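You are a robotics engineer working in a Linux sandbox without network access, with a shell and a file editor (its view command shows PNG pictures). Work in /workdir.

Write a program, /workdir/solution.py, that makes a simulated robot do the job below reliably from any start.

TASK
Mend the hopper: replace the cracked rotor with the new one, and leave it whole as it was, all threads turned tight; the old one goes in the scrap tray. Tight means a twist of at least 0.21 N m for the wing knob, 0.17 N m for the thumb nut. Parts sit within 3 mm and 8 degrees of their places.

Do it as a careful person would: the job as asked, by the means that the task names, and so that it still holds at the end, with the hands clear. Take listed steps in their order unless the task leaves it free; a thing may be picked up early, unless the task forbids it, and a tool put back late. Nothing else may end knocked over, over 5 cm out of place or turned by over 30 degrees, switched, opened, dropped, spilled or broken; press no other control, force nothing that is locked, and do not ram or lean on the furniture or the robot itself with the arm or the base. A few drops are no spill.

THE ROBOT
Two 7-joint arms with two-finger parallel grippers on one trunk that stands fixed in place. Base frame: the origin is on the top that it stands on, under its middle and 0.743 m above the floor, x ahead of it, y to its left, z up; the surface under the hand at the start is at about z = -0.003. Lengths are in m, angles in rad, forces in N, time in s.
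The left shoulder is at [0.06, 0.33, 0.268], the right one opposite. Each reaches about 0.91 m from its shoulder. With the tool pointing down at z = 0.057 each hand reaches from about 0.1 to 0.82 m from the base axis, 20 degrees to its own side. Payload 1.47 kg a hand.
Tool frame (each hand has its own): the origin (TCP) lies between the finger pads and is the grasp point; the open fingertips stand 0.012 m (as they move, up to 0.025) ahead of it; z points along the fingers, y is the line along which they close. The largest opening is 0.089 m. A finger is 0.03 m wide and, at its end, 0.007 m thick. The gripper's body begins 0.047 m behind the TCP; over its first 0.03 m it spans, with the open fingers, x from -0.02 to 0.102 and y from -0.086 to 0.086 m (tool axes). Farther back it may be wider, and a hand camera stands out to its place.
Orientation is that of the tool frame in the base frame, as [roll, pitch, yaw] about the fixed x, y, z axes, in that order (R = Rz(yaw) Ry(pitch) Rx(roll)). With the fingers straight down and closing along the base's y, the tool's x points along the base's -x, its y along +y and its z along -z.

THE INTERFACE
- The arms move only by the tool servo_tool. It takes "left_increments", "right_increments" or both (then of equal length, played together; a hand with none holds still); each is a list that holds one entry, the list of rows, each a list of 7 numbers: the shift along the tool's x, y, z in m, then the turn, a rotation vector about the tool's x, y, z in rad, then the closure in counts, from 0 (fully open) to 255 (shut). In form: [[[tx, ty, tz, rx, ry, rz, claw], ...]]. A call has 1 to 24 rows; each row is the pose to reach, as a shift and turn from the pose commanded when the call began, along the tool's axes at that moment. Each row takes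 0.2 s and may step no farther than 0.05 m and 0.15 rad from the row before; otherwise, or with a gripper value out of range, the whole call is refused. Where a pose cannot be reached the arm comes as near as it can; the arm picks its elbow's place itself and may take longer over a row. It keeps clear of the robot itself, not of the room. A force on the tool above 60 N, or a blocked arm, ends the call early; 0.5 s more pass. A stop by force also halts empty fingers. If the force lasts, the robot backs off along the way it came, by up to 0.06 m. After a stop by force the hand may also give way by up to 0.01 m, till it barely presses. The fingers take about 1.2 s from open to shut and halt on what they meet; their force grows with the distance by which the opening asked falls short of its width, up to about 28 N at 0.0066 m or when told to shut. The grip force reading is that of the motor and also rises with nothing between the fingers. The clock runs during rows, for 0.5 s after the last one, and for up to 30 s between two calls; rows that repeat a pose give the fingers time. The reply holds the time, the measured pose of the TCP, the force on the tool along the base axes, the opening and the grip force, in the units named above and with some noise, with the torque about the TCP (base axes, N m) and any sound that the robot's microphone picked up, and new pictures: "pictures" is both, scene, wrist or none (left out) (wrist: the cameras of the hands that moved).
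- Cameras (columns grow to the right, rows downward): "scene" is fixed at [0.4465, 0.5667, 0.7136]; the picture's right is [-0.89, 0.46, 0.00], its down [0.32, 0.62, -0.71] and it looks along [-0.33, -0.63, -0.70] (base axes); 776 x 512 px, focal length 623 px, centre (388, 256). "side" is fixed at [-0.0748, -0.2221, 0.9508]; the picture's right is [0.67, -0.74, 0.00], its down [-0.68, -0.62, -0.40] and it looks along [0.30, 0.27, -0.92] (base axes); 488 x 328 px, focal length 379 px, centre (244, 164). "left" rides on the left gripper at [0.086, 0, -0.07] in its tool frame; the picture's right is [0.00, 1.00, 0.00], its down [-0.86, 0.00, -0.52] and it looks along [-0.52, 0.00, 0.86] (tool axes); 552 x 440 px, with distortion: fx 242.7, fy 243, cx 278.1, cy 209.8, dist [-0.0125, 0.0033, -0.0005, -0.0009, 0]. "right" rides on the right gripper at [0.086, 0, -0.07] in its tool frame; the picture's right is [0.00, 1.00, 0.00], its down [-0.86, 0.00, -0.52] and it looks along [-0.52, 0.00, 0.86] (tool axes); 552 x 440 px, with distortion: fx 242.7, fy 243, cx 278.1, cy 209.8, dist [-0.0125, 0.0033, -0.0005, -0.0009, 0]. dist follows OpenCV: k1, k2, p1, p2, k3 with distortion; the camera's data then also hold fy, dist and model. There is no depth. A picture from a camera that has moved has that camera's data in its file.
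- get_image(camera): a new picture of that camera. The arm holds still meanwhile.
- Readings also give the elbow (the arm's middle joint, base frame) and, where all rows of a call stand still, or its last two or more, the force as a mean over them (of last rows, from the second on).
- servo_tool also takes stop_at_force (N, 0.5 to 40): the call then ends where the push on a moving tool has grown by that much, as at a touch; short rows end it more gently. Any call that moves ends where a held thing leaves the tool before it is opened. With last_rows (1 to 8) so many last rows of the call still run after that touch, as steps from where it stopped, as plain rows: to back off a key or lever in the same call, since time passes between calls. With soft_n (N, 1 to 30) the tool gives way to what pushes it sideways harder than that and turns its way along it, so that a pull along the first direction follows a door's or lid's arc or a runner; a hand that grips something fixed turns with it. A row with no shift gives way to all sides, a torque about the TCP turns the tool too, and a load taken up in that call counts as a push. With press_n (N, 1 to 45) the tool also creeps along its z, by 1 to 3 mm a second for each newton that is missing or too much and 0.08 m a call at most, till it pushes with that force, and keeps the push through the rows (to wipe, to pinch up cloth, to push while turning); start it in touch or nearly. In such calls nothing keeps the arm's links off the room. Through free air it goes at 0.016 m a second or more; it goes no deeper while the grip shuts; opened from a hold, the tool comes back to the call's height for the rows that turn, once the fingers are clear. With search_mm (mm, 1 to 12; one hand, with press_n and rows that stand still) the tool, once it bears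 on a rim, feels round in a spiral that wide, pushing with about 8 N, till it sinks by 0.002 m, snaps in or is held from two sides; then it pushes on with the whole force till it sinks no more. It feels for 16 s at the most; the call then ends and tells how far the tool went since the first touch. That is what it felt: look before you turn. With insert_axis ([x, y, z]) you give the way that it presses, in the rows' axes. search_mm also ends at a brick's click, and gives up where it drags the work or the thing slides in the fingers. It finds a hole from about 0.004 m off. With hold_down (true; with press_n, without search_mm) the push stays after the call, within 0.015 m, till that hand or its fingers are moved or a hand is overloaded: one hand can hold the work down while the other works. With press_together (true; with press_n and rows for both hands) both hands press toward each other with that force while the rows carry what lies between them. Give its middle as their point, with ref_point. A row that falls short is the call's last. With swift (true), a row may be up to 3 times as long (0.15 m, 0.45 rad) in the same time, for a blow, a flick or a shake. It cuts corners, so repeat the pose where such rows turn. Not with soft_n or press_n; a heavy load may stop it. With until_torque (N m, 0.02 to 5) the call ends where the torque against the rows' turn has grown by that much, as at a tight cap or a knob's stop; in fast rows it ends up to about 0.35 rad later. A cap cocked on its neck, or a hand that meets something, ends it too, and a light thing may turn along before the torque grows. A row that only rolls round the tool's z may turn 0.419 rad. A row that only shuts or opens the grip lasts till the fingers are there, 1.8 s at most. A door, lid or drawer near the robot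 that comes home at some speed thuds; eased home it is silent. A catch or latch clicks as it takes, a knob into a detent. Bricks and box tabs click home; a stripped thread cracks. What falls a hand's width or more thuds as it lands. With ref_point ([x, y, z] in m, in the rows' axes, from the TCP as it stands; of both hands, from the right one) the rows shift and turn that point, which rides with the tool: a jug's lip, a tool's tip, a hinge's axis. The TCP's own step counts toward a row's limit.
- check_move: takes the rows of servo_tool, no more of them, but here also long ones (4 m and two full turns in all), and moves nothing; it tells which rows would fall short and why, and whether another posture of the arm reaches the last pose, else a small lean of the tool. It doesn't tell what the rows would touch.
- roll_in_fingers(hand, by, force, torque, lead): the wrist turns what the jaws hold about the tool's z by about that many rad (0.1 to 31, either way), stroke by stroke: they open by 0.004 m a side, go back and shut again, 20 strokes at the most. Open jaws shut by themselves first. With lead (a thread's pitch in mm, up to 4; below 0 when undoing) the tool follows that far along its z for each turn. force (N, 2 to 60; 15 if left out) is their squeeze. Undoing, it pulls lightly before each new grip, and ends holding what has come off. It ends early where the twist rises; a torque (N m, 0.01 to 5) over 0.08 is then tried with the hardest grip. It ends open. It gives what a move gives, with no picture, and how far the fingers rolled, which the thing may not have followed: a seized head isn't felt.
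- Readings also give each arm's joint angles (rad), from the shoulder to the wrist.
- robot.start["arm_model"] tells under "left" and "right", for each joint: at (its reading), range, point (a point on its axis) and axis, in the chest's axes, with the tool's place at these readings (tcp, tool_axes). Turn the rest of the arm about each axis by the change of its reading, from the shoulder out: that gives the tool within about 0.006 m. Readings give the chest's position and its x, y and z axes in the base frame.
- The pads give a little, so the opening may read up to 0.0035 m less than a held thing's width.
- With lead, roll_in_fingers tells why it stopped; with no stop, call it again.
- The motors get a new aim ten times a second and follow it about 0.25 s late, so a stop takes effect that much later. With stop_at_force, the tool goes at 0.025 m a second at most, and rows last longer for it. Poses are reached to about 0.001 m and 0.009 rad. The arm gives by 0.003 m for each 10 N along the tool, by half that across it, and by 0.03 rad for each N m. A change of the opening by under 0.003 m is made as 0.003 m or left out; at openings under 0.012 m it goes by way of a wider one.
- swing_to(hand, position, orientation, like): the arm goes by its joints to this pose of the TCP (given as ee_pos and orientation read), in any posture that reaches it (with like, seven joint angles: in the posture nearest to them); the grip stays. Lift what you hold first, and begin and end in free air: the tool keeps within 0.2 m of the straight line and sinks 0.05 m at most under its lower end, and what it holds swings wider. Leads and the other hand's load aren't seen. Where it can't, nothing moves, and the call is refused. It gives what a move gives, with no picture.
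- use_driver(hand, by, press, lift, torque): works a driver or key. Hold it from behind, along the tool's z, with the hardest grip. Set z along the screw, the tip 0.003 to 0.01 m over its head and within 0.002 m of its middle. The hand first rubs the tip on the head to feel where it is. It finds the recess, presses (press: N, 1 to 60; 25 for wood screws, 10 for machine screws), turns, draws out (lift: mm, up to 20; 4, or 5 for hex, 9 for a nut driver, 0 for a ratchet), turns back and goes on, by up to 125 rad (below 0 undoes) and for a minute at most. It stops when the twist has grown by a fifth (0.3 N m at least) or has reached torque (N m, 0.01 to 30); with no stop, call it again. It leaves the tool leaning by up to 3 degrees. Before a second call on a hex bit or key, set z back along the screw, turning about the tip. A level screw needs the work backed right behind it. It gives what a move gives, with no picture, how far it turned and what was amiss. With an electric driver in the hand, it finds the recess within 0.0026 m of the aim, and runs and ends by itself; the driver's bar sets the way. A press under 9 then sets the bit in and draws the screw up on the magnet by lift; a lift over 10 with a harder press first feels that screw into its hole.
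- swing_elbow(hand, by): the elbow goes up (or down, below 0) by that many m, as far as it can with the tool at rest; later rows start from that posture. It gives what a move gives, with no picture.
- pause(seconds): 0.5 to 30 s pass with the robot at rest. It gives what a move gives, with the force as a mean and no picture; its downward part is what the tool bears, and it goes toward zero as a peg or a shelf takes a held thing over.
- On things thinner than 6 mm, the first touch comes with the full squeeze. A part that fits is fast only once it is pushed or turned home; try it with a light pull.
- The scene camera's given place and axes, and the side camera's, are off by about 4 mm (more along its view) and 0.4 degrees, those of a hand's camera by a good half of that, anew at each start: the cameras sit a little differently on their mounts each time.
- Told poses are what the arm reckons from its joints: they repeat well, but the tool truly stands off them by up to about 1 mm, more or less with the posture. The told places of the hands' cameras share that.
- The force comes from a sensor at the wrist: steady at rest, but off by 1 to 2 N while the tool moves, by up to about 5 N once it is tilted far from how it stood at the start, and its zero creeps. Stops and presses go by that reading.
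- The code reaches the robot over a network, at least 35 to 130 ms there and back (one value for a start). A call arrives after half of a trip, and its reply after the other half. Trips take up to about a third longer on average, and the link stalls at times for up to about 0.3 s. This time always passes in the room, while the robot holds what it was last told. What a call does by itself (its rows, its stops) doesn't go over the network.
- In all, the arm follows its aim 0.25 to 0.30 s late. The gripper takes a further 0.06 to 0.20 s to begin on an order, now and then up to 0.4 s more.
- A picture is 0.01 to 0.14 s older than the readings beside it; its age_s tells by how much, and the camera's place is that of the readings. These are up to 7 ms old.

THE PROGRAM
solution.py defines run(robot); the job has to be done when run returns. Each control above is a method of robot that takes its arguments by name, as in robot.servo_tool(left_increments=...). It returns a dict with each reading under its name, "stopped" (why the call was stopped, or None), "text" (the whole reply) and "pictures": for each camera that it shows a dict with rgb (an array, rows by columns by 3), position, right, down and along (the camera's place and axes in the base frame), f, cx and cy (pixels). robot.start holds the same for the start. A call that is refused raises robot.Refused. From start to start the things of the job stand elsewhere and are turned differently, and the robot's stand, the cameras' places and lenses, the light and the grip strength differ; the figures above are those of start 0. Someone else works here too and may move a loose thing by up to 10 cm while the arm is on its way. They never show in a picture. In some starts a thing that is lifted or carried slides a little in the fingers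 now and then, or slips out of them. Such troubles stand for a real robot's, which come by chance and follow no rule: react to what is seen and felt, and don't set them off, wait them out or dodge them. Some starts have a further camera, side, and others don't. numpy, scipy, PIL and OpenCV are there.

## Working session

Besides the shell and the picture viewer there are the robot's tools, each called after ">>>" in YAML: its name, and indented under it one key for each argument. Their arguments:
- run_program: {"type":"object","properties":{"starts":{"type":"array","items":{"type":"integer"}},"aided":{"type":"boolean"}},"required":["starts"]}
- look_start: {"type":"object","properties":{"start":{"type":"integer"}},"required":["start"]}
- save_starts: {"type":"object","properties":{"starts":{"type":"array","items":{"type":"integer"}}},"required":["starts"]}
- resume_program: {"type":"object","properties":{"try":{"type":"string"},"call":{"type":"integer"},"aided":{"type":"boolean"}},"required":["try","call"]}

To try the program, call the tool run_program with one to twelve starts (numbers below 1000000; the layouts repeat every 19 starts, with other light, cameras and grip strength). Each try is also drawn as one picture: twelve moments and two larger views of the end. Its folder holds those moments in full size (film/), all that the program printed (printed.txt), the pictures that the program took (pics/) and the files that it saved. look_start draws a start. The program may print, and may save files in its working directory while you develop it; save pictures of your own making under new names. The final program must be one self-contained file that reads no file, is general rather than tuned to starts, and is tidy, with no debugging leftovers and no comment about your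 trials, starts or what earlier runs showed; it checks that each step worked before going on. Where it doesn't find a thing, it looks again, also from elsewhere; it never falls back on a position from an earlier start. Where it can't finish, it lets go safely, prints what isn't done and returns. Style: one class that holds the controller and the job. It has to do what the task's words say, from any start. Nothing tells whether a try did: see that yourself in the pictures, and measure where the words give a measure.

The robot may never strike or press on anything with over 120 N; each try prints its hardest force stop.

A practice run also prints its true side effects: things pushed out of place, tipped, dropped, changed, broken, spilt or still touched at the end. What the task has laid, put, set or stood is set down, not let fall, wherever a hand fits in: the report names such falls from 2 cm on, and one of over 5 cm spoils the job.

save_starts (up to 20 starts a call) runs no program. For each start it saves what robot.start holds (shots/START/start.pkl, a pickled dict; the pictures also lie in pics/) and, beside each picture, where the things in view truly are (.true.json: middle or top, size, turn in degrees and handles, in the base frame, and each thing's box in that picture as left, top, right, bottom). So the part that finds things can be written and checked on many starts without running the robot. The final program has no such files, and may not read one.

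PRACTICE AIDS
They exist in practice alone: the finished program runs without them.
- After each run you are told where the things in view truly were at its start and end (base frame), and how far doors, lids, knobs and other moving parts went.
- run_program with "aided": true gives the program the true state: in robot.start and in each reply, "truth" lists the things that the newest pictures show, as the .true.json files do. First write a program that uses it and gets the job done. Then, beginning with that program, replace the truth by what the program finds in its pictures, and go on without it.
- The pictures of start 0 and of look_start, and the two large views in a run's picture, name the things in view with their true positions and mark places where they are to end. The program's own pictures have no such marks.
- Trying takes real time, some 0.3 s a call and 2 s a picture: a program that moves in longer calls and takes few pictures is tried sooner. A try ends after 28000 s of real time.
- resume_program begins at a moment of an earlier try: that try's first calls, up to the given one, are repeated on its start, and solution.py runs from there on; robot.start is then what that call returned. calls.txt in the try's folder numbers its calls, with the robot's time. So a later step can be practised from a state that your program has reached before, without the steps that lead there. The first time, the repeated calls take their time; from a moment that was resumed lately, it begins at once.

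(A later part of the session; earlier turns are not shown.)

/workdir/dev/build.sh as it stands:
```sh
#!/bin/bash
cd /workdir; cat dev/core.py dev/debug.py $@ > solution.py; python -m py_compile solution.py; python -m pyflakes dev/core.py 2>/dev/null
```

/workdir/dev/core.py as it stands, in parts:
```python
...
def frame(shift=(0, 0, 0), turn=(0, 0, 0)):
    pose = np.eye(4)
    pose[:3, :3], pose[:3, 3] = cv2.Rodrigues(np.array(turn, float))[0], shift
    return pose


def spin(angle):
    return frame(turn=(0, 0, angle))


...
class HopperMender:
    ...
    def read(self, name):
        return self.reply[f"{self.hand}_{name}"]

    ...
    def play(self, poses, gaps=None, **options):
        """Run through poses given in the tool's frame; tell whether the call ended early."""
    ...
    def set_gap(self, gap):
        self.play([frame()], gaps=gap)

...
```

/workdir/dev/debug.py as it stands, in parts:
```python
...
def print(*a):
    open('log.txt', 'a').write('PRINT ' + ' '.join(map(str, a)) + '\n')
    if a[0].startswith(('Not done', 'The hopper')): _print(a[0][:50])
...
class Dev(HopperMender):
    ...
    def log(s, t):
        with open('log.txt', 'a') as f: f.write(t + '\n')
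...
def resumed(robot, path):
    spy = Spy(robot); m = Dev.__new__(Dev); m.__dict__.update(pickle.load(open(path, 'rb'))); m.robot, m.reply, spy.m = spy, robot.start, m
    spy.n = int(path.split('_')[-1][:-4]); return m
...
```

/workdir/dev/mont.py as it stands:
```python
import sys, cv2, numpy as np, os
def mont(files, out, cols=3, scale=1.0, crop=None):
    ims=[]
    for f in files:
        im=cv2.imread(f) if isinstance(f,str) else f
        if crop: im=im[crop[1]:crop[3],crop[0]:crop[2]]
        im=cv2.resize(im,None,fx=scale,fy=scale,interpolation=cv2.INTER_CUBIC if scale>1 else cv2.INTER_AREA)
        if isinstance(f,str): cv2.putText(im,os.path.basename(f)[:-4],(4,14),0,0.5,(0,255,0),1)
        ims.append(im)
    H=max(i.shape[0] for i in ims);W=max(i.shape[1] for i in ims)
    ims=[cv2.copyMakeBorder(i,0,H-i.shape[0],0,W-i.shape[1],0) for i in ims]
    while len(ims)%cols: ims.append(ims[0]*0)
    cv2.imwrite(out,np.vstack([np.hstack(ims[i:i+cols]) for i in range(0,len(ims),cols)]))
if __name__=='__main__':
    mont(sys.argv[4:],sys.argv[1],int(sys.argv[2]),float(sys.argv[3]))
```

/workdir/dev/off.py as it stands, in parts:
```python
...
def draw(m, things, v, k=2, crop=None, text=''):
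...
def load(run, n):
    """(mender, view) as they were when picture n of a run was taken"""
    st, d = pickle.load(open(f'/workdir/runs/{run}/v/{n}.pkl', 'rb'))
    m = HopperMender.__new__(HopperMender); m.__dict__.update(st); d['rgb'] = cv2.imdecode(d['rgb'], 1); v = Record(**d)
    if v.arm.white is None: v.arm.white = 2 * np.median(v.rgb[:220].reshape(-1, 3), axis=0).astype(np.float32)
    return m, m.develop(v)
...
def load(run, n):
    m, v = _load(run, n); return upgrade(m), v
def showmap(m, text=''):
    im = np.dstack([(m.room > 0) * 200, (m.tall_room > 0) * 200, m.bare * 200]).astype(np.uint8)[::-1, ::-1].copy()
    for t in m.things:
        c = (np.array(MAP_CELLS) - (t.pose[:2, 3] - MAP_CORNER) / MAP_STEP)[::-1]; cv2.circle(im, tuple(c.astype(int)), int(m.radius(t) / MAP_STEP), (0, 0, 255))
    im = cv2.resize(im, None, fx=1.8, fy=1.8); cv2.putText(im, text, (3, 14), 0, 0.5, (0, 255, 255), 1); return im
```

```bash
cd /workdir; ls runs/029_start107/*.pkl | tr '\n' ' '; cat > /tmp/x.py <<'E'
def run(robot):
    m = resumed(robot, '/workdir/runs/029_start107/state_102.pkl'); m.arms['left'].gap = 0; m.held = None
    for i in range(6):
        m.play([frame((0, 0, -0.0006))])
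        if m.read('ft_force')[2] < -6: break
    m.log('turn out while pulling')
    for i in range(3): m.play([spin(-0.05)])
    m.log('in')
    m.play([frame((0, 0, 0.002))])
    for i in range(4): m.play([spin(0.12)])
    m.log('out')
    for i in range(7): m.play([spin(-0.12)])
    for i in range(6):
        m.play([frame((0, 0, -0.0006))])
        if m.read('ft_force')[2] < -6: break
E
dev/build.sh /tmp/x.py
```

```text
runs/029_start107/state_0.pkl runs/029_start107/state_102.pkl runs/029_start107/state_1072.pkl runs/029_start107/state_1081.pkl runs/029_start107/state_37.pkl runs/029_start107/state_519.pkl runs/029_start107/state_598.pkl runs/029_start107/state_622.pkl runs/029_start107/state_688.pkl runs/029_start107/state_717.pkl runs/029_start107/state_743.pkl runs/029_start107/state_843.pkl runs/029_start107/state_867.pkl runs/029_start107/state_961.pkl 
```

>>> resume_program:
  try: "029_start107"
  call: 137
  aided: true

```text
start 107: the program ran to its end; ended at 315 s after 27 calls; force stops 0; side effects: hopper nut0 is still touched; picture: runs/030_start107/film.png
truly, at the start (base frame, m): hopper base middle [0.311, 0.119, 0.036], turned -100.0 degrees; rotor middle [0.234, 0.341, 0.006], turned -130.0 degrees; hopper bowl middle [0.311, 0.119, 0.08], turned -100.0 degrees; wing knob middle [0.311, 0.119, 0.078], turned -100.0 degrees; thumb nut middle [0.328, 0.214, 0.056], turned -100.0 degrees; thumb nut middle [0.294, 0.024, 0.056], turned -100.0 degrees; cracked rotor middle [0.311, 0.119, 0.056], turned -100.0 degrees; scrap tray top [0.218, -0.217, -0.002], turned -92.0 degrees; leaflet middle [0.522, 0.119, 0.132], turned -88.0 degrees; oil can middle [0.597, 0.557, 0.091], turned -72.0 degrees; scrap tray middle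 [0.218, -0.217, 0.005], turned -92.0 degrees
truly, at the end (base frame, m): hopper base middle [0.311, 0.12, 0.036], turned -100.0 degrees; rotor middle [0.234, 0.341, 0.006], turned -130.0 degrees; hopper bowl middle [0.311, 0.12, 0.08], turned -100.0 degrees; wing knob middle [0.311, 0.12, 0.078], turned -100.0 degrees; thumb nut middle [0.329, 0.215, 0.066], turned 177.0 degrees; thumb nut middle [0.294, 0.025, 0.056], turned -100.0 degrees; cracked rotor middle [0.311, 0.12, 0.056], turned -100.0 degrees; scrap tray top [0.218, -0.217, -0.002], turned -92.0 degrees; leaflet middle [0.522, 0.119, 0.132], turned -88.0 degrees; oil can middle [0.597, 0.557, 0.091], turned -72.0 degrees
```

```bash
cd /workdir; cat $(ls -d runs/* | tail -1)/log.txt | cut -c1-120 | head -50
```

```text
  #103 292s run l [328.8,214.5,83.9] y-100 F[0.0,0.4,-0.4] Tz0.01 g23.5/28.2  
  #104 293s run l [329.0,214.5,83.6] y-100 F[0.2,0.1,-0.8] Tz0.02 g23.5/28.2  
  #105 294s run l [328.8,214.5,84.4] y-100 F[0.0,0.1,-0.8] Tz0.01 g23.5/27.7  
  #106 295s run l [328.9,214.5,84.4] y-100 F[-0.1,0.3,-0.7] Tz0.01 g23.5/28.1  
  #107 296s run l [328.8,214.6,85.5] y-100 F[-0.3,0.2,-0.9] Tz0.01 g23.5/28.3  
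  #108 297s run l [328.8,214.4,86.1] y-100 F[0.3,0.4,-1.2] Tz0.02 g23.5/27.3  
turn out while pulling
  #109 298s run l [329.0,214.5,86.1] y-98 F[0.1,0.3,-0.6] Tz0.02 g23.5/28.0  
  #110 298s run l [328.9,214.2,85.8] y-95 F[-0.1,0.1,-0.9] Tz0.01 g23.5/28.2  
  #111 299s run l [328.3,214.8,85.7] y-92 F[0.3,-0.3,-1.1] Tz0.02 g23.5/27.9  
in
  #112 300s run l [328.6,214.6,84.3] y-92 F[1.1,-0.8,-0.5] Tz0.01 g23.2/27.9  
  #113 301s run l [328.4,214.8,83.8] y-98 F[0.2,0.3,-0.7] Tz0.01 g23.2/27.5  
  #114 302s run l [328.5,214.6,84.6] y-106 F[0.4,0.3,-0.5] Tz0.02 g23.2/28.2  
  #115 303s run l [328.3,214.8,84.2] y-112 F[0.4,-0.4,-0.9] Tz0.01 g23.2/27.5  
  #116 303s run l [328.4,214.7,84.5] y-119 F[-0.1,0.5,-0.8] Tz0.01 g23.2/28.0  
out
  #117 304s run l [328.3,214.9,84.2] y-112 F[0.6,-0.2,-0.6] Tz0.01 g23.2/27.4  
  #118 305s run l [328.3,214.8,83.8] y-106 F[0.3,0.1,-1.1] Tz0.01 g23.2/27.6  
  #119 306s run l [328.1,214.9,84.3] y-98 F[-0.3,0.0,-0.7] Tz0.01 g23.2/28.2  
  #120 307s run l [328.2,214.9,84.1] y-92 F[0.1,-0.2,-1.1] Tz0.01 g23.2/27.9  
  #121 308s run l [328.9,215.0,84.6] y-85 F[-0.9,-0.5,-0.5] Tz0.02 g23.2/27.7  
  #122 308s run l [328.4,215.3,84.4] y-78 F[-0.5,0.5,-0.5] Tz0.01 g23.2/27.7  
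  #123 309s run l [328.8,214.8,84.1] y-71 F[-0.9,0.0,-0.8] Tz0.02 g23.2/27.8  
  #124 310s run l [329.0,214.8,85.2] y-71 F[0.0,-0.1,-1.2] Tz0.01 g23.2/27.7  
  #125 311s run l [328.8,215.0,85.0] y-71 F[0.2,-0.4,-1.2] Tz0.01 g23.2/27.6  
  #126 312s run l [328.9,214.7,85.9] y-71 F[0.1,0.2,-0.8] Tz0.01 g23.2/28.5  
  #127 313s run l [328.6,214.9,86.6] y-71 F[0.0,0.1,-0.9] Tz0.01 g23.2/27.6  
  #128 314s run l [328.6,214.9,87.5] y-71 F[-0.1,0.3,-0.8] Tz0.01 g23.2/28.0  
  #129 314s run l [328.7,214.8,87.5] y-71 F[0.1,-0.1,-1.0] Tz0.01 g23.2/28.2  
```

```bash
cd /workdir; cat > /tmp/x.py <<'E'
def run(robot):
    m = resumed(robot, '/workdir/runs/029_start107/state_102.pkl'); m.arms['left'].gap = 0; m.held = None
    m.set_gap(0.03); m.set_gap(0)
    def pull():
        for i in range(8):
            m.play([frame((0, 0, -0.0006))])
            if m.read('ft_force')[2] < -3: m.play([frame((0, 0, 0.001))]); return True
    m.log('in')
    for i in range(2): m.play([spin(0.2)])
    m.log('out')
    for i in range(4): m.play([spin(-0.15)])
    if not pull(): return
    m.log('in more')
    for i in range(3):
        m.play([spin(0.3), spin(0.6)]); m.set_gap(0.03); m.play([spin(-0.3), spin(-0.6)]); m.set_gap(0)
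    m.log('out')
    for i in range(4):
        m.set_gap(0.03); m.play([spin(0.3), spin(0.6)]); m.set_gap(0); m.play([spin(-0.3), spin(-0.6)])
    pull()
E
dev/build.sh /tmp/x.py
```

```text
(no output)
```

>>> resume_program:
  try: "029_start107"
  call: 146
  aided: true

```text
start 107: the program ran to its end; ended at 314 s after 16 calls; force stops 0; side effects: hopper nut0 is still touched; picture: runs/031_start107/film.png
truly, at the start (base frame, m): hopper base middle [0.311, 0.119, 0.036], turned -100.0 degrees; rotor middle [0.234, 0.341, 0.006], turned -130.0 degrees; hopper bowl middle [0.311, 0.119, 0.08], turned -100.0 degrees; wing knob middle [0.311, 0.119, 0.078], turned -100.0 degrees; thumb nut middle [0.328, 0.214, 0.056], turned -100.0 degrees; thumb nut middle [0.294, 0.024, 0.056], turned -100.0 degrees; cracked rotor middle [0.311, 0.119, 0.056], turned -100.0 degrees; scrap tray top [0.218, -0.217, -0.002], turned -92.0 degrees; leaflet middle [0.522, 0.119, 0.132], turned -88.0 degrees; oil can middle [0.597, 0.557, 0.091], turned -72.0 degrees; scrap tray middle [0.218, -0.217, 0.005], turned -92.0 degrees
truly, at the end (base frame, m): hopper base middle [0.311, 0.12, 0.036], turned -100.0 degrees; rotor middle [0.234, 0.341, 0.006], turned -130.0 degrees; hopper bowl middle [0.311, 0.12, 0.08], turned -100.0 degrees; wing knob middle [0.311, 0.12, 0.078], turned -100.0 degrees; thumb nut middle [0.329, 0.215, 0.065], turned 160.0 degrees; thumb nut middle [0.294, 0.025, 0.056], turned -100.0 degrees; cracked rotor middle [0.311, 0.12, 0.056], turned -100.0 degrees; scrap tray top [0.218, -0.217, -0.002], turned -92.0 degrees; leaflet middle [0.522, 0.119, 0.132], turned -88.0 degrees
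```

```bash
cd /workdir; cat $(ls -d runs/* | tail -1)/log.txt | grep -v set_gap | cut -c1-120 | head -50
```

```text
in
  #105 303s run l [328.7,214.4,83.4] y-112 F[0.3,0.1,0.1] Tz0.02 g23.2/27.6  
  #106 304s run l [328.7,214.4,83.3] y-123 F[0.3,0.2,-0.6] Tz0.01 g23.2/28.1  
out
  #107 305s run l [328.8,214.4,83.3] y-115 F[-0.1,0.3,-0.4] Tz0.01 g23.2/28.2  
  #108 306s run l [328.8,214.4,83.4] y-106 F[0.1,0.2,-0.6] Tz0.02 g23.2/27.8  
  #109 307s run l [328.7,214.4,83.4] y-98 F[-0.2,0.2,-0.2] Tz0.01 g23.2/27.5  
  #110 308s run l [328.7,214.5,83.4] y-89 F[-0.2,0.4,0.0] Tz0.01 g23.2/28.0  
  #111 308s pull l [328.8,214.5,83.4] y-89 F[-0.7,0.2,0.0] Tz0.01 g23.2/27.9  
  #112 309s pull l [328.6,214.7,84.1] y-89 F[-0.3,0.6,-0.8] Tz0.01 g23.2/28.6  
  #113 310s pull l [328.6,214.4,85.2] y-89 F[-0.3,0.2,-0.8] Tz0.01 g23.2/27.9  
  #114 311s pull l [328.7,214.4,85.2] y-89 F[-0.4,0.3,-0.7] Tz0.01 g23.2/27.4  
  #115 312s pull l [328.6,214.5,86.1] y-89 F[0.1,0.4,-0.7] Tz0.01 g23.2/28.0  
  #116 313s pull l [328.6,214.5,86.8] y-89 F[-0.1,0.0,-0.8] Tz0.0 g23.2/28.5  
  #117 313s pull l [328.6,214.5,86.8] y-89 F[0.1,0.1,-0.4] Tz0.0 g23.2/27.5  
  #118 314s pull l [328.6,214.6,87.7] y-89 F[0.0,0.0,-1.0] Tz0.01 g23.2/28.2  
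```

```bash
cd /workdir; for s in 105 111 107; do grep twists runs/029_start$s/log.txt | tail -3; done; grep -B14 twists runs/029_start111/log.txt | tail -15 | cut -c1-110; grep -h twists runs/029_start1*/log.txt | awk 'NF<40' | awk '{m=0; for(i=2;i<=NF;i++) if($i>m)m=$i; l=0; for(i=NF-5;i<=NF;i++) if(i>1 && $i>l) l=$i; if(l<9) printf "%s(%d) ", m, NF-1}'
```

```text
 twists 14 16 15 18 21 20 23 24 27 25 28 31 31 32 31 32
 twists 21 21 18 18 15 13 8 5 4 12 24 7 3 7 15 22
 twists 16 18 23 19 17 14 10 3 -2 7 11 5 5 3 12 23 20 20 13 14 11 5 -3 11 15 10 7 0 9 16 28 21
 twists 6 10 12 11 11 10 10 9 7 7 7 13 13 17 18 18 16 21 23 22 26 27 29 30 29 28 31 32
 twists 12 19 21 23 20 11 14 13 8 5 3 5 2 6 14 27 20 16 11 8 7 0 5 4 6 11 21
 twists 14 10 5 -2 7 14 24 14 15 14 10 5 4 14 16 12 9 3 2 13 17 20 20 14 13 -6 3 19 18 13 9 5 -1 8 20 22 21 18 14 0 4 16 20 13 9 6 4 4 14 17 23 17 15 13 10 26
 twists 16 17 18 19 17 14 15 15 13 10 11 12 10 11 8 8 16 20 19 20 23 25 25 27 26 28 25 43
 twists 23 30 30 21 20 16 13 12 4 13 18 27
 twists 11 2 13 20 19 25 30 25 21 15 17 13 9 19 14 15 11 10 -1 12 18 30
  #698 1534s wrench l [246.8,4.5,77.3] y-18 F[0.2,0.5,1.1] Tz0.16 g23.1/27.5  
  #699 1535s wrench l [246.7,4.5,77.3] y-21 F[2.4,0.1,1.2] Tz0.12 g23.1/28.0  
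  #700 1536s wrench l [246.4,4.5,77.3] y-25 F[0.0,0.7,1.6] Tz0.09 g23.1/28.3  
  #701 1536s wrench l [246.5,4.4,77.2] y-28 F[-0.1,0.3,1.1] Tz0.07 g22.8/27.9  
  #702 1537s wrench l [246.5,4.3,77.2] y-31 F[0.1,0.4,1.2] Tz0.07 g22.8/28.2  
  #703 1538s wrench l [246.5,4.2,77.5] y-35 F[0.3,-0.7,0.9] Tz0.17 g22.4/27.7  
  #704 1539s wrench l [246.5,4.1,77.5] y-38 F[-0.3,-0.4,0.9] Tz0.2 g22.8/27.6  
  #705 1540s wrench l [246.5,4.1,77.5] y-42 F[0.1,-0.3,1.0] Tz0.26 g22.8/28.0  
  #706 1541s wrench l [246.5,4.0,77.5] y-45 F[0.0,-0.2,0.8] Tz0.2 g23.1/27.8  
  #707 1542s wrench l [246.4,3.9,77.5] y-49 F[0.0,-0.3,0.9] Tz0.18 g23.1/28.4  
  #708 1542s wrench l [246.4,3.8,77.4] y-52 F[0.4,0.0,1.0] Tz0.16 g23.1/27.9  
  #709 1543s wrench l [246.3,3.8,77.4] y-55 F[-0.1,0.0,1.1] Tz0.13 g23.1/27.6  
  #710 1546s regrip l [246.7,4.3,77.1] y-8 F[0.3,1.6,1.0] Tz0.13 g22.8/28.1  
  #711 1547s wrench l [246.9,4.2,77.1] y-11 F[0.5,0.2,1.2] Tz0.29 g22.8/27.6  
 twists 14 10 5 -2 7 14 24 14 15 14 10 5 4 14 16 12 9 3 2 13 17 20 20 14 13 -6 3 19 18 13 9 5 -1 8 20 22 21 18
6(7) 4(7) 29(10) 2(7) 3(7) 24(13) 3(7) 3(7) 22(10) 1(7) 5(7) 15(9) 2(7) 3(7) 20(10) 11(9) 5(7) 31(14) 4(7) 5(7) 22(9) 3(7) 31(22) 3(7) 27(13) 4(7) 2(7) 24(13) 3(7) 6(7) 24(10) 1(7) 4(7) 19(9) 7(7) 3(7) 28(14) 
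```

```bash
cd /workdir; f=runs/029_start109/log.txt; grep -n -B12 -A8 "TROUBLE something is in" $f | cut -c1-170; grep -n -B3 -A16 "v56 held" $f | cut -c1-170
```

```text
221- v30 locate bowl err [-0.0,0.4,-0.5] 0.7d tilt 0/0 moved 0.1 q[0.76, 0.85, 0.93]
222-  #269 578s reach_for l [271.7,187.6,159.0] y-5 F[0.3,0.1,-0.1] Tz0.01 g23.1/0.0  
223-  #270 580s reach_for l [272.0,187.5,123.9] y-5 F[0.3,-0.1,-0.3] Tz0.01 g23.1/0.1  
224- v31 locate bowl err [-0.2,0.0,-0.5] 0.5d tilt 0/0 moved 0.4 q[0.75, 0.76, 0.8]
225-  #273 583s settle l [272.4,186.8,123.9] y-5 F[0.2,0.2,-0.1] Tz0.01 g23.1/0.0  
226-  #274 584s set_gap l [273.0,187.6,124.1] y-6 F[1.5,3.1,0.4] Tz-0.19 g5.7/27.4  
227-  #275 586s take l [272.9,187.4,165.9] y-5 F[0.3,0.2,-1.7] Tz0.0 g5.7/27.4  
228-  #277 588s glide l [272.3,187.6,195.5] y-5 F[0.2,0.2,-1.6] Tz0.01 g5.7/27.0  
229-  #278 592s glide l [460.5,38.2,196.8] y-0 F[0.1,0.0,-1.6] Tz0.01 g5.7/27.2  
230-  #279 594s glide l [459.3,37.3,122.9] y0 F[0.2,0.2,-1.8] Tz0.0 g5.7/27.7  
231- v32 held bowl err [0.3,-0.8,-0.1] 0.4d tilt 0/0 slid [-0.1, -1.2, 0.0] q0.89/0.91/56
232-  #282 598s touch_down l [461.3,38.8,91.9] y-1 F[0.2,0.1,-1.7] Tz0.01 g5.7/27.0 SR 1: force 
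233:!! TROUBLE something is in the way of the bowl
234-PRINT Trying to take off the bowl: something is in the way of the bowl
235-  #283 600s withdraw l [460.3,38.4,182.2] y-1 F[0.3,0.4,-1.5] Tz0.0 g5.7/27.6  
236-  #285 601s glide l [461.8,39.6,122.1] y-1 F[0.0,0.2,-1.2] Tz-0.01 g5.7/27.8  
237- v33 held bowl err [0.2,-0.8,0.4] -0.0d tilt 2/2 slid [1.6, -0.4, -0.2] q0.49/0.94/56
238-  #288 606s touch_down l [461.0,39.1,93.0] y-1 F[0.2,0.2,-1.5] Tz0.01 g5.7/27.3 SR 1: force 
239-PRINT Letting go: something is in the way of the bowl
240-  #289 607s lower_here l [460.3,38.7,91.2] y-1 F[0.2,0.1,-1.6] Tz0.01 g5.7/27.5 SR 1: force 
241-PRINT Letting go: there was no better place for the bowl
487-  #554 1067s glide l [454.8,35.9,190.5] y-2 F[-0.2,0.2,-1.8] Tz-0.01 g5.7/27.4  
488-  #555 1070s glide l [272.9,188.7,191.3] y-7 F[-0.1,0.4,-2.1] Tz0.01 g5.7/28.0  
489-  #556 1071s glide l [273.4,188.3,176.6] y-8 F[-0.2,0.1,-1.6] Tz0.01 g5.7/27.1  
490: v56 held bowl err [-1.1,-0.3,-0.8] 1.2d tilt 3/0 slid [-0.2, -1.3, 2.6] q0.37/0.84/256
491- v56 locate hopper err [0.8,-0.2,-0.2] -0.3d tilt 0/0 moved 0.3 q[0.9]
492-  #560 1076s insert l [280.1,188.8,158.8] y-10 F[-0.3,0.0,-2.0] Tz0.0 g5.7/27.0  
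493-  #561 1078s insert l [279.8,189.1,142.8] y-10 F[-0.2,0.2,-1.7] Tz0.01 g5.7/27.6  
494-  #562 1079s settle l [280.3,189.0,142.6] y-11 F[-0.1,0.6,-1.2] Tz0.07 g5.7/27.1  
495-  #563 1080s lower_to l [280.6,188.9,142.4] y-11 F[-0.2,0.1,-1.7] Tz0.0 g5.7/27.3 SR 3: force 
496- lower 16.7
497-  #564 1091s slide_on l [278.5,192.5,130.0] y-13 F[0.0,0.2,-1.1] Tz0.01 g5.7/27.4 SR 2: it sank and bears again,or is held from two sides !! ['the left tool went sinc
498-  #565 1093s insert l [278.7,192.3,173.3] y-13 F[0.1,0.1,-1.5] Tz0.0 g5.7/27.2  
499-  #567 1094s glide l [279.8,188.8,179.3] y-10 F[0.0,0.1,-1.6] Tz0.0 g5.7/26.7  
500- v57 held bowl err [-1.9,-0.9,0.2] 1.1d tilt 3/1 slid [-3.0, -0.2, -1.2] q0.45/0.86/56
501- v57 locate hopper err [-0.1,-0.2,-0.2] 0.3d tilt 0/0 moved 2.3 q[0.9]
502-  #571 1098s insert l [282.2,191.0,156.9] y-11 F[0.1,0.1,-1.7] Tz0.0 g5.7/27.7  
503-  #572 1099s insert l [283.1,191.8,141.3] y-11 F[0.0,0.2,-1.8] Tz0.0 g5.7/27.1  
504-  #573 1100s settle l [282.1,191.2,140.6] y-11 F[0.0,0.1,-1.7] Tz0.0 g5.7/27.2  
505-  #574 1102s lower_to l [282.2,190.6,126.6] y-11 F[-0.2,-0.2,-1.7] Tz0.03 g5.7/27.3 SR 9: force 
506- lower 2.5
```

```bash
cd /workdir; sed -n 241,262p runs/029_start109/log.txt | cut -c1-170 | grep -v -E "set_gap|glide"; cat > /tmp/a.py <<'E'
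from off import *
run='029_start109'
ims=[]
for n in (1,2,32):
    m,v=load(run,n); ims.append(draw(m,m.things,v,1,None,f'v{n}'))
ims.append(showmap(load(run,9)[0],'v9')); ims.append(showmap(m,'v32'))
ims.append(cv2.resize(cv2.imread(sorted(glob.glob('/workdir/runs/'+run+'/film/*'))[7]),(552,400)))
mont(ims,'/tmp/m.png',3)
print([t for t in load(run,2)[1].truth+v.truth if t['name']=='leaflet'])
E
dev/py /tmp/a.py
```

```text
PRINT Letting go: there was no better place for the bowl
  #291 610s withdraw l [460.3,39.6,181.7] y-1 F[0.1,0.2,-0.3] Tz0.0 g22.9/0.0  
 track 291
 v34-36 examine [460. -20.  46.] bowl err [0.6,0.5,0.1] 0.5d tilt 0/0 q0.71 seated 0 astray 0 26s
== take off the wing knob (call 309)
 plan wing knob left score 28 head -6 lean 0
  #311 661s swing l [266.8,129.1,166.1] y-6 F[0.0,0.1,-0.1] Tz0.0 g38.9/0.1  
 v37 locate wing knob err [-0.1,0.5,-0.7] 0.7d tilt 0/0 moved 0.0 q[0.9, 1.0, 1.0, 1.0, 0.52, 0.49, 0.49, 0.46, 0.45, 0.45, 0.44, 0.45]
  #315 664s reach_for l [266.3,129.4,131.6] y-5 F[0.1,0.2,-0.3] Tz0.01 g38.9/0.0  
  #316 666s reach_for l [267.3,129.7,95.8] y-5 F[-0.1,0.0,-0.3] Tz0.0 g38.9/0.1  
 v38 locate wing knob err [-0.0,0.2,-0.7] 0.3d tilt 0/0 moved 0.3 q[0.8, 0.98, 0.56, 0.58, 0.49, 0.46, 0.4, 0.38, 0.47, 0.47, 0.52, 0.49]
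[{'name': 'leaflet', 'centre': [0.556, 0.304, 0.117], 'size': [0.395, 0.181, 0.249], 'yaw': -87.0, 'tilt': 0, 'foot_top_z': [-0.008, 0.241]}, {'name': 'leaflet', 'centre': [0.556, 0.304, 0.117], 'size': [0.395, 0.181, 0.249], 'yaw': -87.0, 'tilt': 0, 'foot_top_z': [-0.008, 0.241]}]
```

View /tmp/m.png

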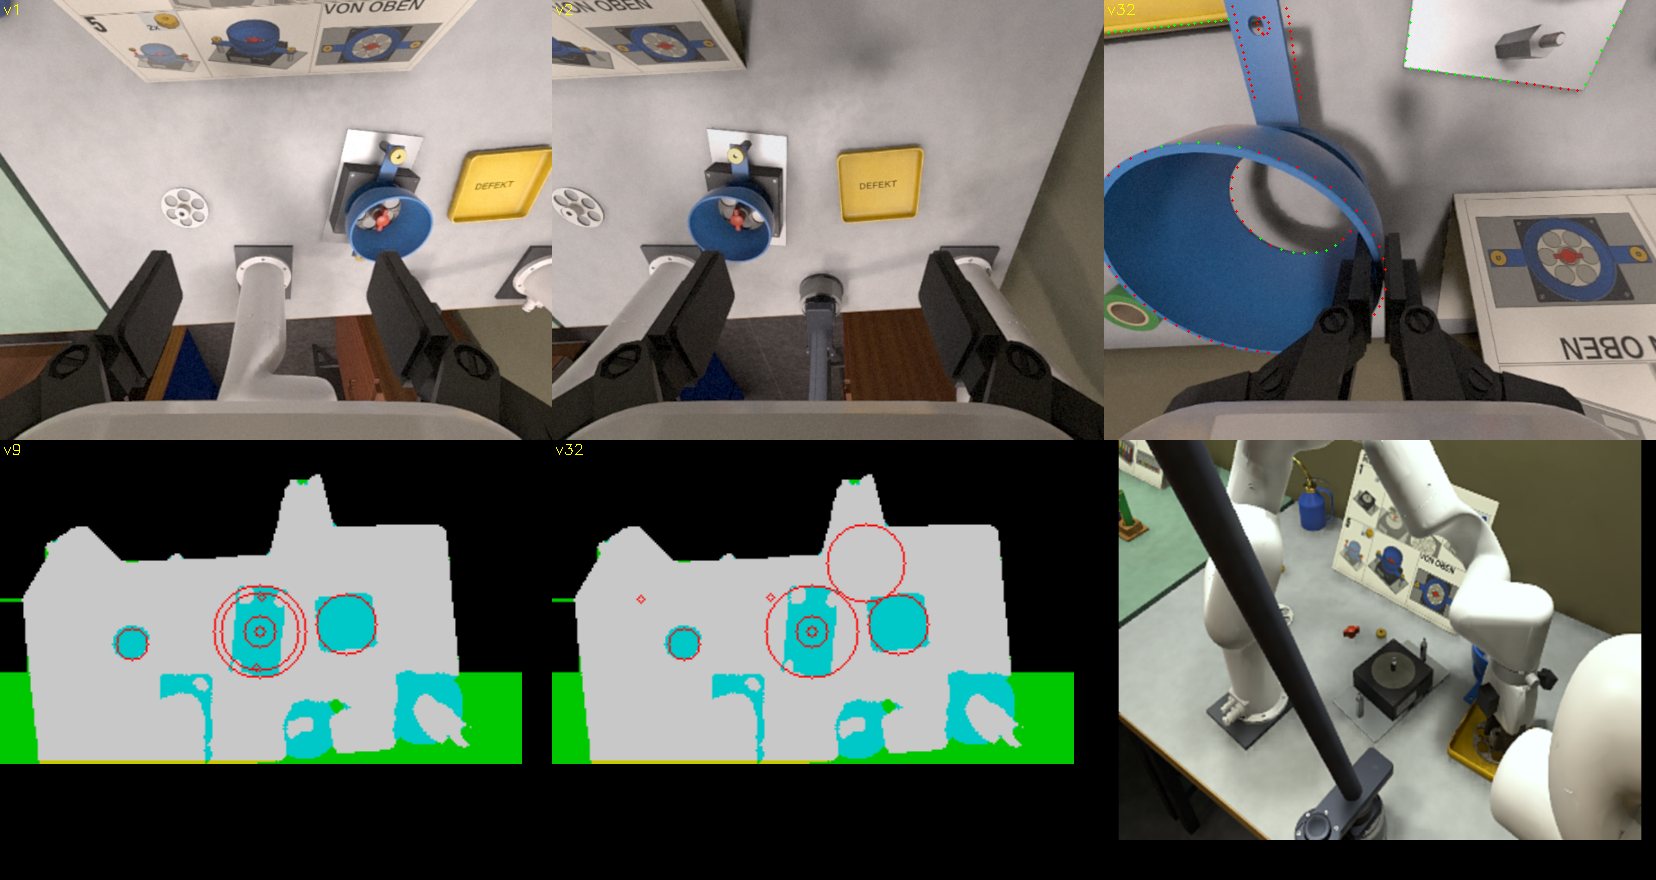

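```bash
cd /workdir; cat > /tmp/a.py <<'E'
from off import *
for run in ('028_start15','028_start22'):
    last=None; out=[]
    for n in range(1,len(glob.glob(f'/workdir/runs/{run}/v/*'))+1):
        st,d=pickle.load(open(f'/workdir/runs/{run}/v/{n}.pkl','rb'))
        for t in d['truth']:
            if t['name']=='hopper base':
                c=np.r_[np.array(t['centre'][:2])*1000,t['yaw']]
                if last is None or abs(c-last).max()>3: out.append((n,c.tolist())); last=c
    print(run,out)
E
dev/py /tmp/a.py
```

```text
028_start15 [(1, [242.0, 71.0, -169.0]), (44, [241.0, 71.0, 61.0])]
028_start22 [(1, [300.0, 184.0, -69.0]), (72, [294.0, 188.0, -69.0]), (88, [294.0, 188.0, -74.0]), (123, [286.0, 197.0, -76.0])]
```

```bash
cd /workdir; f=runs/028_start15/log.txt; a=$(grep -n " v43 " $f | head -1 | cut -d: -f1); sed -n "$((a-8)),$((a+62))p" $f | cut -c1-150 | grep -v -E "glide|settle" | head -64
```

```text
  #394 740s reach_for l [320.4,-39.5,27.1] y120 F[0.6,-0.9,0.6] Tz-0.01 g39.2/0.0  
 v42 locate wing knob err [-1.2,-0.2,-0.0] -0.5d tilt 0/0 moved 0.8 q[0.86]
  #399 744s set_gap l [320.4,-39.5,27.4] y120 F[0.3,-0.8,0.7] Tz-0.01 g20.8/28.3  
  #400 746s take l [319.5,-39.5,58.6] y120 F[0.6,-0.8,0.6] Tz-0.01 g20.8/28.1  
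 v43 held wing knob err [-0.6,-0.5,-0.0] -0.3d tilt 0/0 slid [-0.7, 0.3, -0.0] q0.73/0.73/5
 v43 locate hopper err [-0.3,-0.8,0.2] -0.0d tilt 0/0 moved 0.6 q[0.9]
  #407 753s insert l [242.1,70.9,130.1] y-169 F[0.7,-0.8,0.3] Tz-0.01 g20.8/28.0  
  #408 754s insert l [241.5,70.8,113.7] y-169 F[0.7,-1.1,0.5] Tz0.01 g20.8/27.9  
  #410 756s lower_to l [242.0,69.7,109.3] y-169 F[0.4,-0.7,0.6] Tz0.0 g20.8/27.6 SR 4: force 
 lower 2.0
  #411 758s start_thread l [242.0,69.8,109.3] y139 F[-1.9,-0.8,3.2] Tz0.01 g20.8/27.9  
  #412 759s is_fast l [242.0,69.9,109.3] y139 F[0.2,-0.8,0.9] Tz0.0 g20.8/27.6  
  #413 760s is_fast l [241.9,70.1,110.3] y139 F[0.5,-0.7,0.6] Tz-0.01 g20.8/27.9  
  #414 761s is_fast l [241.9,70.1,110.3] y139 F[0.6,-0.8,0.4] Tz0.0 g20.8/28.1  
  #415 762s is_fast l [242.1,70.2,111.5] y139 F[0.6,-0.8,0.6] Tz0.0 g20.8/28.1  
  #416 762s is_fast l [242.0,70.1,112.3] y139 F[0.5,-0.8,0.4] Tz0.0 g20.8/27.7  
  #417 763s is_fast l [242.1,70.1,112.3] y139 F[0.6,-0.7,0.4] Tz0.0 g20.8/27.9  
  #418 764s start_thread l [242.0,70.2,113.3] y139 F[0.6,-0.9,0.5] Tz0.0 g20.8/27.6  
DROP wing knob at [242.  70.  86.]
  #419 765s start_thread l [242.9,72.2,113.0] y140 F[0.4,-0.9,0.6] Tz0.02 g40.8/0.1  
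  #420 766s start_thread l [242.8,72.1,112.9] y140 F[0.3,-0.8,0.6] Tz0.03 g40.8/0.0  
  #421 768s set_gap l [243.2,71.5,114.6] y140 F[1.2,-1.4,3.3] Tz0.02 g20.8/27.8  
  #422 769s start_thread l [243.1,70.6,112.3] y139 F[4.4,-0.7,1.3] Tz0.02 g20.8/27.3  
  #423 771s start_thread l [241.0,70.6,112.7] y-169 F[2.1,-3.5,0.4] Tz-0.01 g20.8/28.0  
  #424 772s lower_to l [241.0,70.4,112.2] y-169 F[2.3,-3.3,0.5] Tz0.0 g20.8/28.1 SR 3: force 
 lower 4.9
  #425 772s start_thread l [240.8,70.7,112.8] y-169 F[2.3,-2.9,0.5] Tz-0.01 g20.8/28.0  
  #426 773s start_thread l [241.3,70.3,112.5] y-169 F[0.5,-0.9,0.6] Tz0.0 g20.8/28.1  
  #427 774s lower_to l [241.2,70.3,111.6] y-169 F[0.3,-0.7,0.9] Tz-0.01 g20.8/28.2 SR 3: force 
 lower 4.3
  #428 775s start_thread l [241.3,70.3,113.3] y-169 F[0.3,-1.1,0.9] Tz0.0 g20.8/28.0  
  #429 776s start_thread l [241.8,70.6,113.4] y-169 F[-2.3,-2.8,0.5] Tz0.0 g20.8/27.9  
  #430 777s lower_to l [241.9,70.7,112.9] y-169 F[0.3,-0.9,0.4] Tz-0.01 g20.8/28.2 SR 2: force 
 lower 5.6
  #431 778s start_thread l [242.6,71.2,113.9] y-169 F[0.4,-0.9,0.4] Tz-0.01 g20.8/27.6  
  #432 779s start_thread l [241.4,70.5,113.1] y-168 F[3.1,-0.6,0.5] Tz0.0 g20.8/27.8  
  #433 780s lower_to l [241.1,69.9,111.1] y-169 F[1.8,-2.7,0.5] Tz-0.05 g20.8/27.8 SR 3: force 
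 lower 3.8
  #434 782s start_thread l [241.5,70.7,110.9] y139 F[4.0,0.7,0.6] Tz0.02 g20.8/28.2  
  #435 782s is_fast l [241.5,70.7,110.9] y139 F[4.2,0.4,0.5] Tz-0.02 g20.8/28.1  
  #436 783s is_fast l [241.1,70.7,110.9] y139 F[3.6,-0.2,0.6] Tz0.01 g20.8/27.9  
  #437 784s is_fast l [241.1,70.7,111.0] y139 F[3.6,-0.4,0.5] Tz-0.02 g20.8/27.7  
  #438 785s is_fast l [240.9,69.6,114.2] y140 F[0.3,-1.0,-2.6] Tz0.0 g20.8/27.8  
  #439 786s is_fast l [240.7,69.7,113.4] y140 F[0.5,-0.9,-2.6] Tz0.0 g20.8/28.0  
  #440 787s set_gap l [240.7,69.7,113.6] y140 F[0.3,-1.0,-2.5] Tz0.0 g20.8/28.6  
  #441 790s screw_home l [242.0,69.3,113.2] y11 F[1.0,-0.5,-2.6] Tz0.0 g20.8/27.3  
  #442 792s set_gap l [240.8,70.2,112.6] y11 F[0.3,-0.8,0.5] Tz-0.01 g53.2/0.0  
  #446 799s regrip l [241.8,69.7,110.8] y-169 F[2.5,-3.0,0.5] Tz-0.02 g20.8/16.3  
  #447 804s strokes l [240.0,70.1,110.5] y11 F[-5.7,-3.2,1.3] Tz0.02 g20.8/28.2  
  #448 809s regrip l [241.8,70.9,108.1] y-169 F[0.2,-0.3,1.3] Tz-0.02 g20.8/17.6  
  #449 813s strokes l [240.5,70.2,107.6] y11 F[-2.9,-1.5,0.6] Tz0.02 g20.8/27.8  
  #450 817s regrip l [241.7,70.8,108.9] y-169 F[0.7,-0.7,0.6] Tz-0.01 g20.8/17.7  
  #451 822s strokes l [240.4,70.6,108.4] y11 F[-3.9,-1.2,1.9] Tz0.01 g20.8/27.4  
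  #452 827s regrip l [241.5,70.6,107.5] y-169 F[0.6,-0.9,0.6] Tz-0.01 g20.8/18.3  
  #453 830s strokes l [240.9,70.4,107.3] y11 F[-2.6,-2.0,0.5] Tz0.02 g20.8/27.3  
  #454 836s regrip l [241.7,70.7,107.2] y-169 F[0.5,-0.9,0.5] Tz-0.02 g20.8/16.3  
  #455 840s strokes l [240.5,70.7,106.8] y11 F[-3.0,-2.1,0.6] Tz0.02 g20.8/27.9  
  #456 846s regrip l [241.5,70.7,107.0] y-169 F[0.5,-0.6,0.7] Tz-0.01 g20.8/18.4  
  #457 850s strokes l [240.7,70.7,106.8] y11 F[-2.9,-1.6,0.7] Tz0.03 g20.8/28.4  
  #458 854s regrip l [241.7,70.7,106.7] y-169 F[0.4,-0.3,0.5] Tz-0.01 g20.8/18.0  
  #459 859s strokes l [240.0,70.4,106.4] y11 F[-3.0,-2.2,0.6] Tz0.02 g20.8/27.4  
  #460 864s regrip l [241.9,70.9,106.3] y-169 F[0.7,-0.7,0.8] Tz-0.02 g20.8/17.3  
  #461 868s strokes l [240.4,70.3,106.0] y11 F[-3.5,-0.8,2.7] Tz0.02 g20.8/27.6  
```

```bash
cd /workdir; f=runs/028_start15/log.txt; a=$(grep -n " #461 " $f | head -1 | cut -d: -f1); sed -n "$((a+1)),$((a+30))p" $f | cut -c1-150 | grep -v -E "glide|settle" | head -30; echo; for f in runs/029_start*/log.txt; do awk '/== fit the wing knob/{p=1} /== fit the bowl/{p=0} p&&/ strokes /{a=b; b=$0} p&&/ regrip /{if(!w)r=$0} p&&/ wrench /{w=1} END{split(r,R," "); print R[6], b}' $f | cut -c1-150; done
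```

```text
  #462 873s regrip l [241.7,70.6,105.2] y-169 F[1.0,-0.2,0.6] Tz-0.01 g20.8/17.9  
  #463 878s strokes l [240.4,70.5,104.7] y11 F[-2.4,-2.7,0.4] Tz0.01 g20.8/27.7  
  #464 882s regrip l [241.8,71.0,105.6] y-169 F[0.7,-0.6,0.7] Tz-0.03 g20.8/18.6  
  #465 886s strokes l [240.6,70.5,105.2] y11 F[-2.9,-1.0,2.1] Tz0.03 g20.8/27.8  
  #466 892s regrip l [242.1,71.1,104.2] y-169 F[0.6,-0.8,0.7] Tz-0.03 g20.8/17.6  
  #467 893s strokes l [241.9,70.6,104.1] y153 F[0.5,-0.9,0.8] Tz-0.12 g20.8/27.9 SR 5: the torque grew by the amount asked 
  #468 894s set_gap l [241.9,70.6,104.1] y153 F[0.4,-0.6,0.9] Tz-0.11 g20.8/27.6  
  #469 895s wrench l [241.9,70.6,104.1] y152 F[0.7,-0.8,0.8] Tz0.11 g20.8/27.9  
  #470 896s wrench l [241.9,70.6,104.1] y151 F[0.8,-0.8,0.8] Tz0.14 g20.8/27.6  
  #471 896s wrench l [241.9,70.6,104.1] y149 F[0.6,-0.9,0.9] Tz0.15 g20.8/28.2  
  #472 897s wrench l [241.9,70.6,104.1] y148 F[0.6,-1.1,0.7] Tz0.13 g20.8/28.2  
  #473 898s wrench l [241.8,70.6,104.1] y146 F[0.5,-1.0,0.5] Tz0.16 g20.8/27.5  
  #474 899s wrench l [241.8,70.6,104.1] y145 F[0.5,-1.2,0.8] Tz0.18 g20.8/28.1  
  #475 900s wrench l [241.5,70.3,104.1] y144 F[0.6,-1.1,0.6] Tz0.18 g20.8/27.8  
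  #476 900s wrench l [241.5,70.3,104.1] y142 F[0.7,-1.2,0.6] Tz0.18 g20.8/27.6  
  #477 901s wrench l [241.5,70.3,104.1] y141 F[0.8,-0.6,0.7] Tz0.15 g20.8/27.7  
  #478 902s wrench l [241.5,70.3,104.1] y139 F[0.8,-0.7,0.7] Tz0.18 g20.8/27.8  
  #479 903s wrench l [241.5,70.3,104.1] y138 F[0.9,-1.3,0.7] Tz0.2 g20.8/28.4  
  #480 904s wrench l [241.5,70.3,104.1] y137 F[0.5,-1.1,0.8] Tz0.17 g20.8/28.1  
  #481 904s wrench l [241.5,70.3,104.1] y136 F[0.0,-1.2,0.9] Tz0.53 g20.4/27.6  
 twists 11 14 15 13 16 18 18 18 15 18 20 17 53
  #482 905s set_gap l [241.4,70.4,104.0] y135 F[0.8,-1.0,0.7] Tz0.0 g38.4/0.1  
  #483 907s release l [241.9,69.9,184.7] y135 F[1.0,-1.0,0.7] Tz-0.01 g38.4/0.1  
 v44 locate wing knob err [0.1,-0.2,-0.2] -2.3d tilt 0/0 moved 1.0 q[0.37, 0.9, 0.34, 0.33, 0.15, 0.21, 0.44, 0.45, 0.45, 0.45, 0.49, 0.47]
== fit the bowl (call 485)
 plan bowl left score 29 head -120 lean 0
  #486 910s set_gap l [241.8,70.4,184.1] y135 F[0.9,-0.8,0.5] Tz-0.01 g23.2/0.1  
  #487 912s swing l [331.7,428.0,150.2] y-120 F[1.0,-0.8,0.7] Tz0.0 g23.2/0.0  
 v45 locate bowl err [0.0,-0.6,-0.4] 0.2d tilt 0/0 moved 0.2 q[1.0]
  #491 915s reach_for l [331.4,427.5,112.7] y-119 F[1.1,-0.7,0.8] Tz-0.01 g23.2/0.2  

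y-151   #610 1244s strokes l [245.6,118.0,108.6] y-157 F[0.8,0.2,0.1] Tz-0.09 g23.2/27.6 SR 2: the torque grew by the amount asked 
y-164   #421 917s strokes l [241.5,-2.9,101.1] y87 F[-0.1,0.7,-0.3] Tz-0.17 g22.1/26.6 SR 11: the torque grew by the amount asked 
y-142   #507 1058s strokes l [329.3,131.1,101.9] y53 F[0.0,0.3,0.1] Tz-0.12 g22.8/27.1 SR 15: the torque grew by the amount asked 
y-169   #469 1008s strokes l [240.8,-14.9,101.6] y61 F[0.6,-1.3,0.8] Tz-0.12 g22.1/27.6 SR 13: the torque grew by the amount asked 
y-167   #502 1129s strokes l [177.0,117.2,106.0] y104 F[0.7,-0.3,0.5] Tz-0.14 g22.1/27.1 SR 9: the torque grew by the amount asked 
y-154   #441 1014s strokes l [321.8,51.2,94.0] y167 F[0.5,0.3,-0.2] Tz-0.14 g20.5/26.7 SR 4: the torque grew by the amount asked 
y-152   #450 975s strokes l [245.4,139.7,102.7] y63 F[0.2,-0.3,0.1] Tz-0.15 g20.8/26.8 SR 14: the torque grew by the amount asked 
y-144   #810 1295s strokes l [311.9,119.8,99.0] y111 F[-1.8,0.1,-1.0] Tz-0.11 g20.7/27.2 SR 10: the torque grew by the amount asked 
y-177   #476 1041s strokes l [176.4,113.6,94.4] y155 F[-0.2,-0.2,0.1] Tz-0.16 g20.9/25.7 SR 4: the torque grew by the amount asked 
y-156   #506 1020s strokes l [265.5,131.4,99.3] y62 F[-0.5,0.7,-0.2] Tz-0.13 g21.2/27.7 SR 13: the torque grew by the amount asked 
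y-167   #433 874s strokes l [237.5,72.0,105.9] y110 F[-0.2,-0.2,-0.2] Tz-0.12 g20.8/27.3 SR 9: the torque grew by the amount asked 
y-164   #411 926s strokes l [328.8,-42.0,99.1] y63 F[-0.6,-0.8,1.2] Tz-0.08 g20.4/27.2 SR 13: the torque grew by the amount asked 
```

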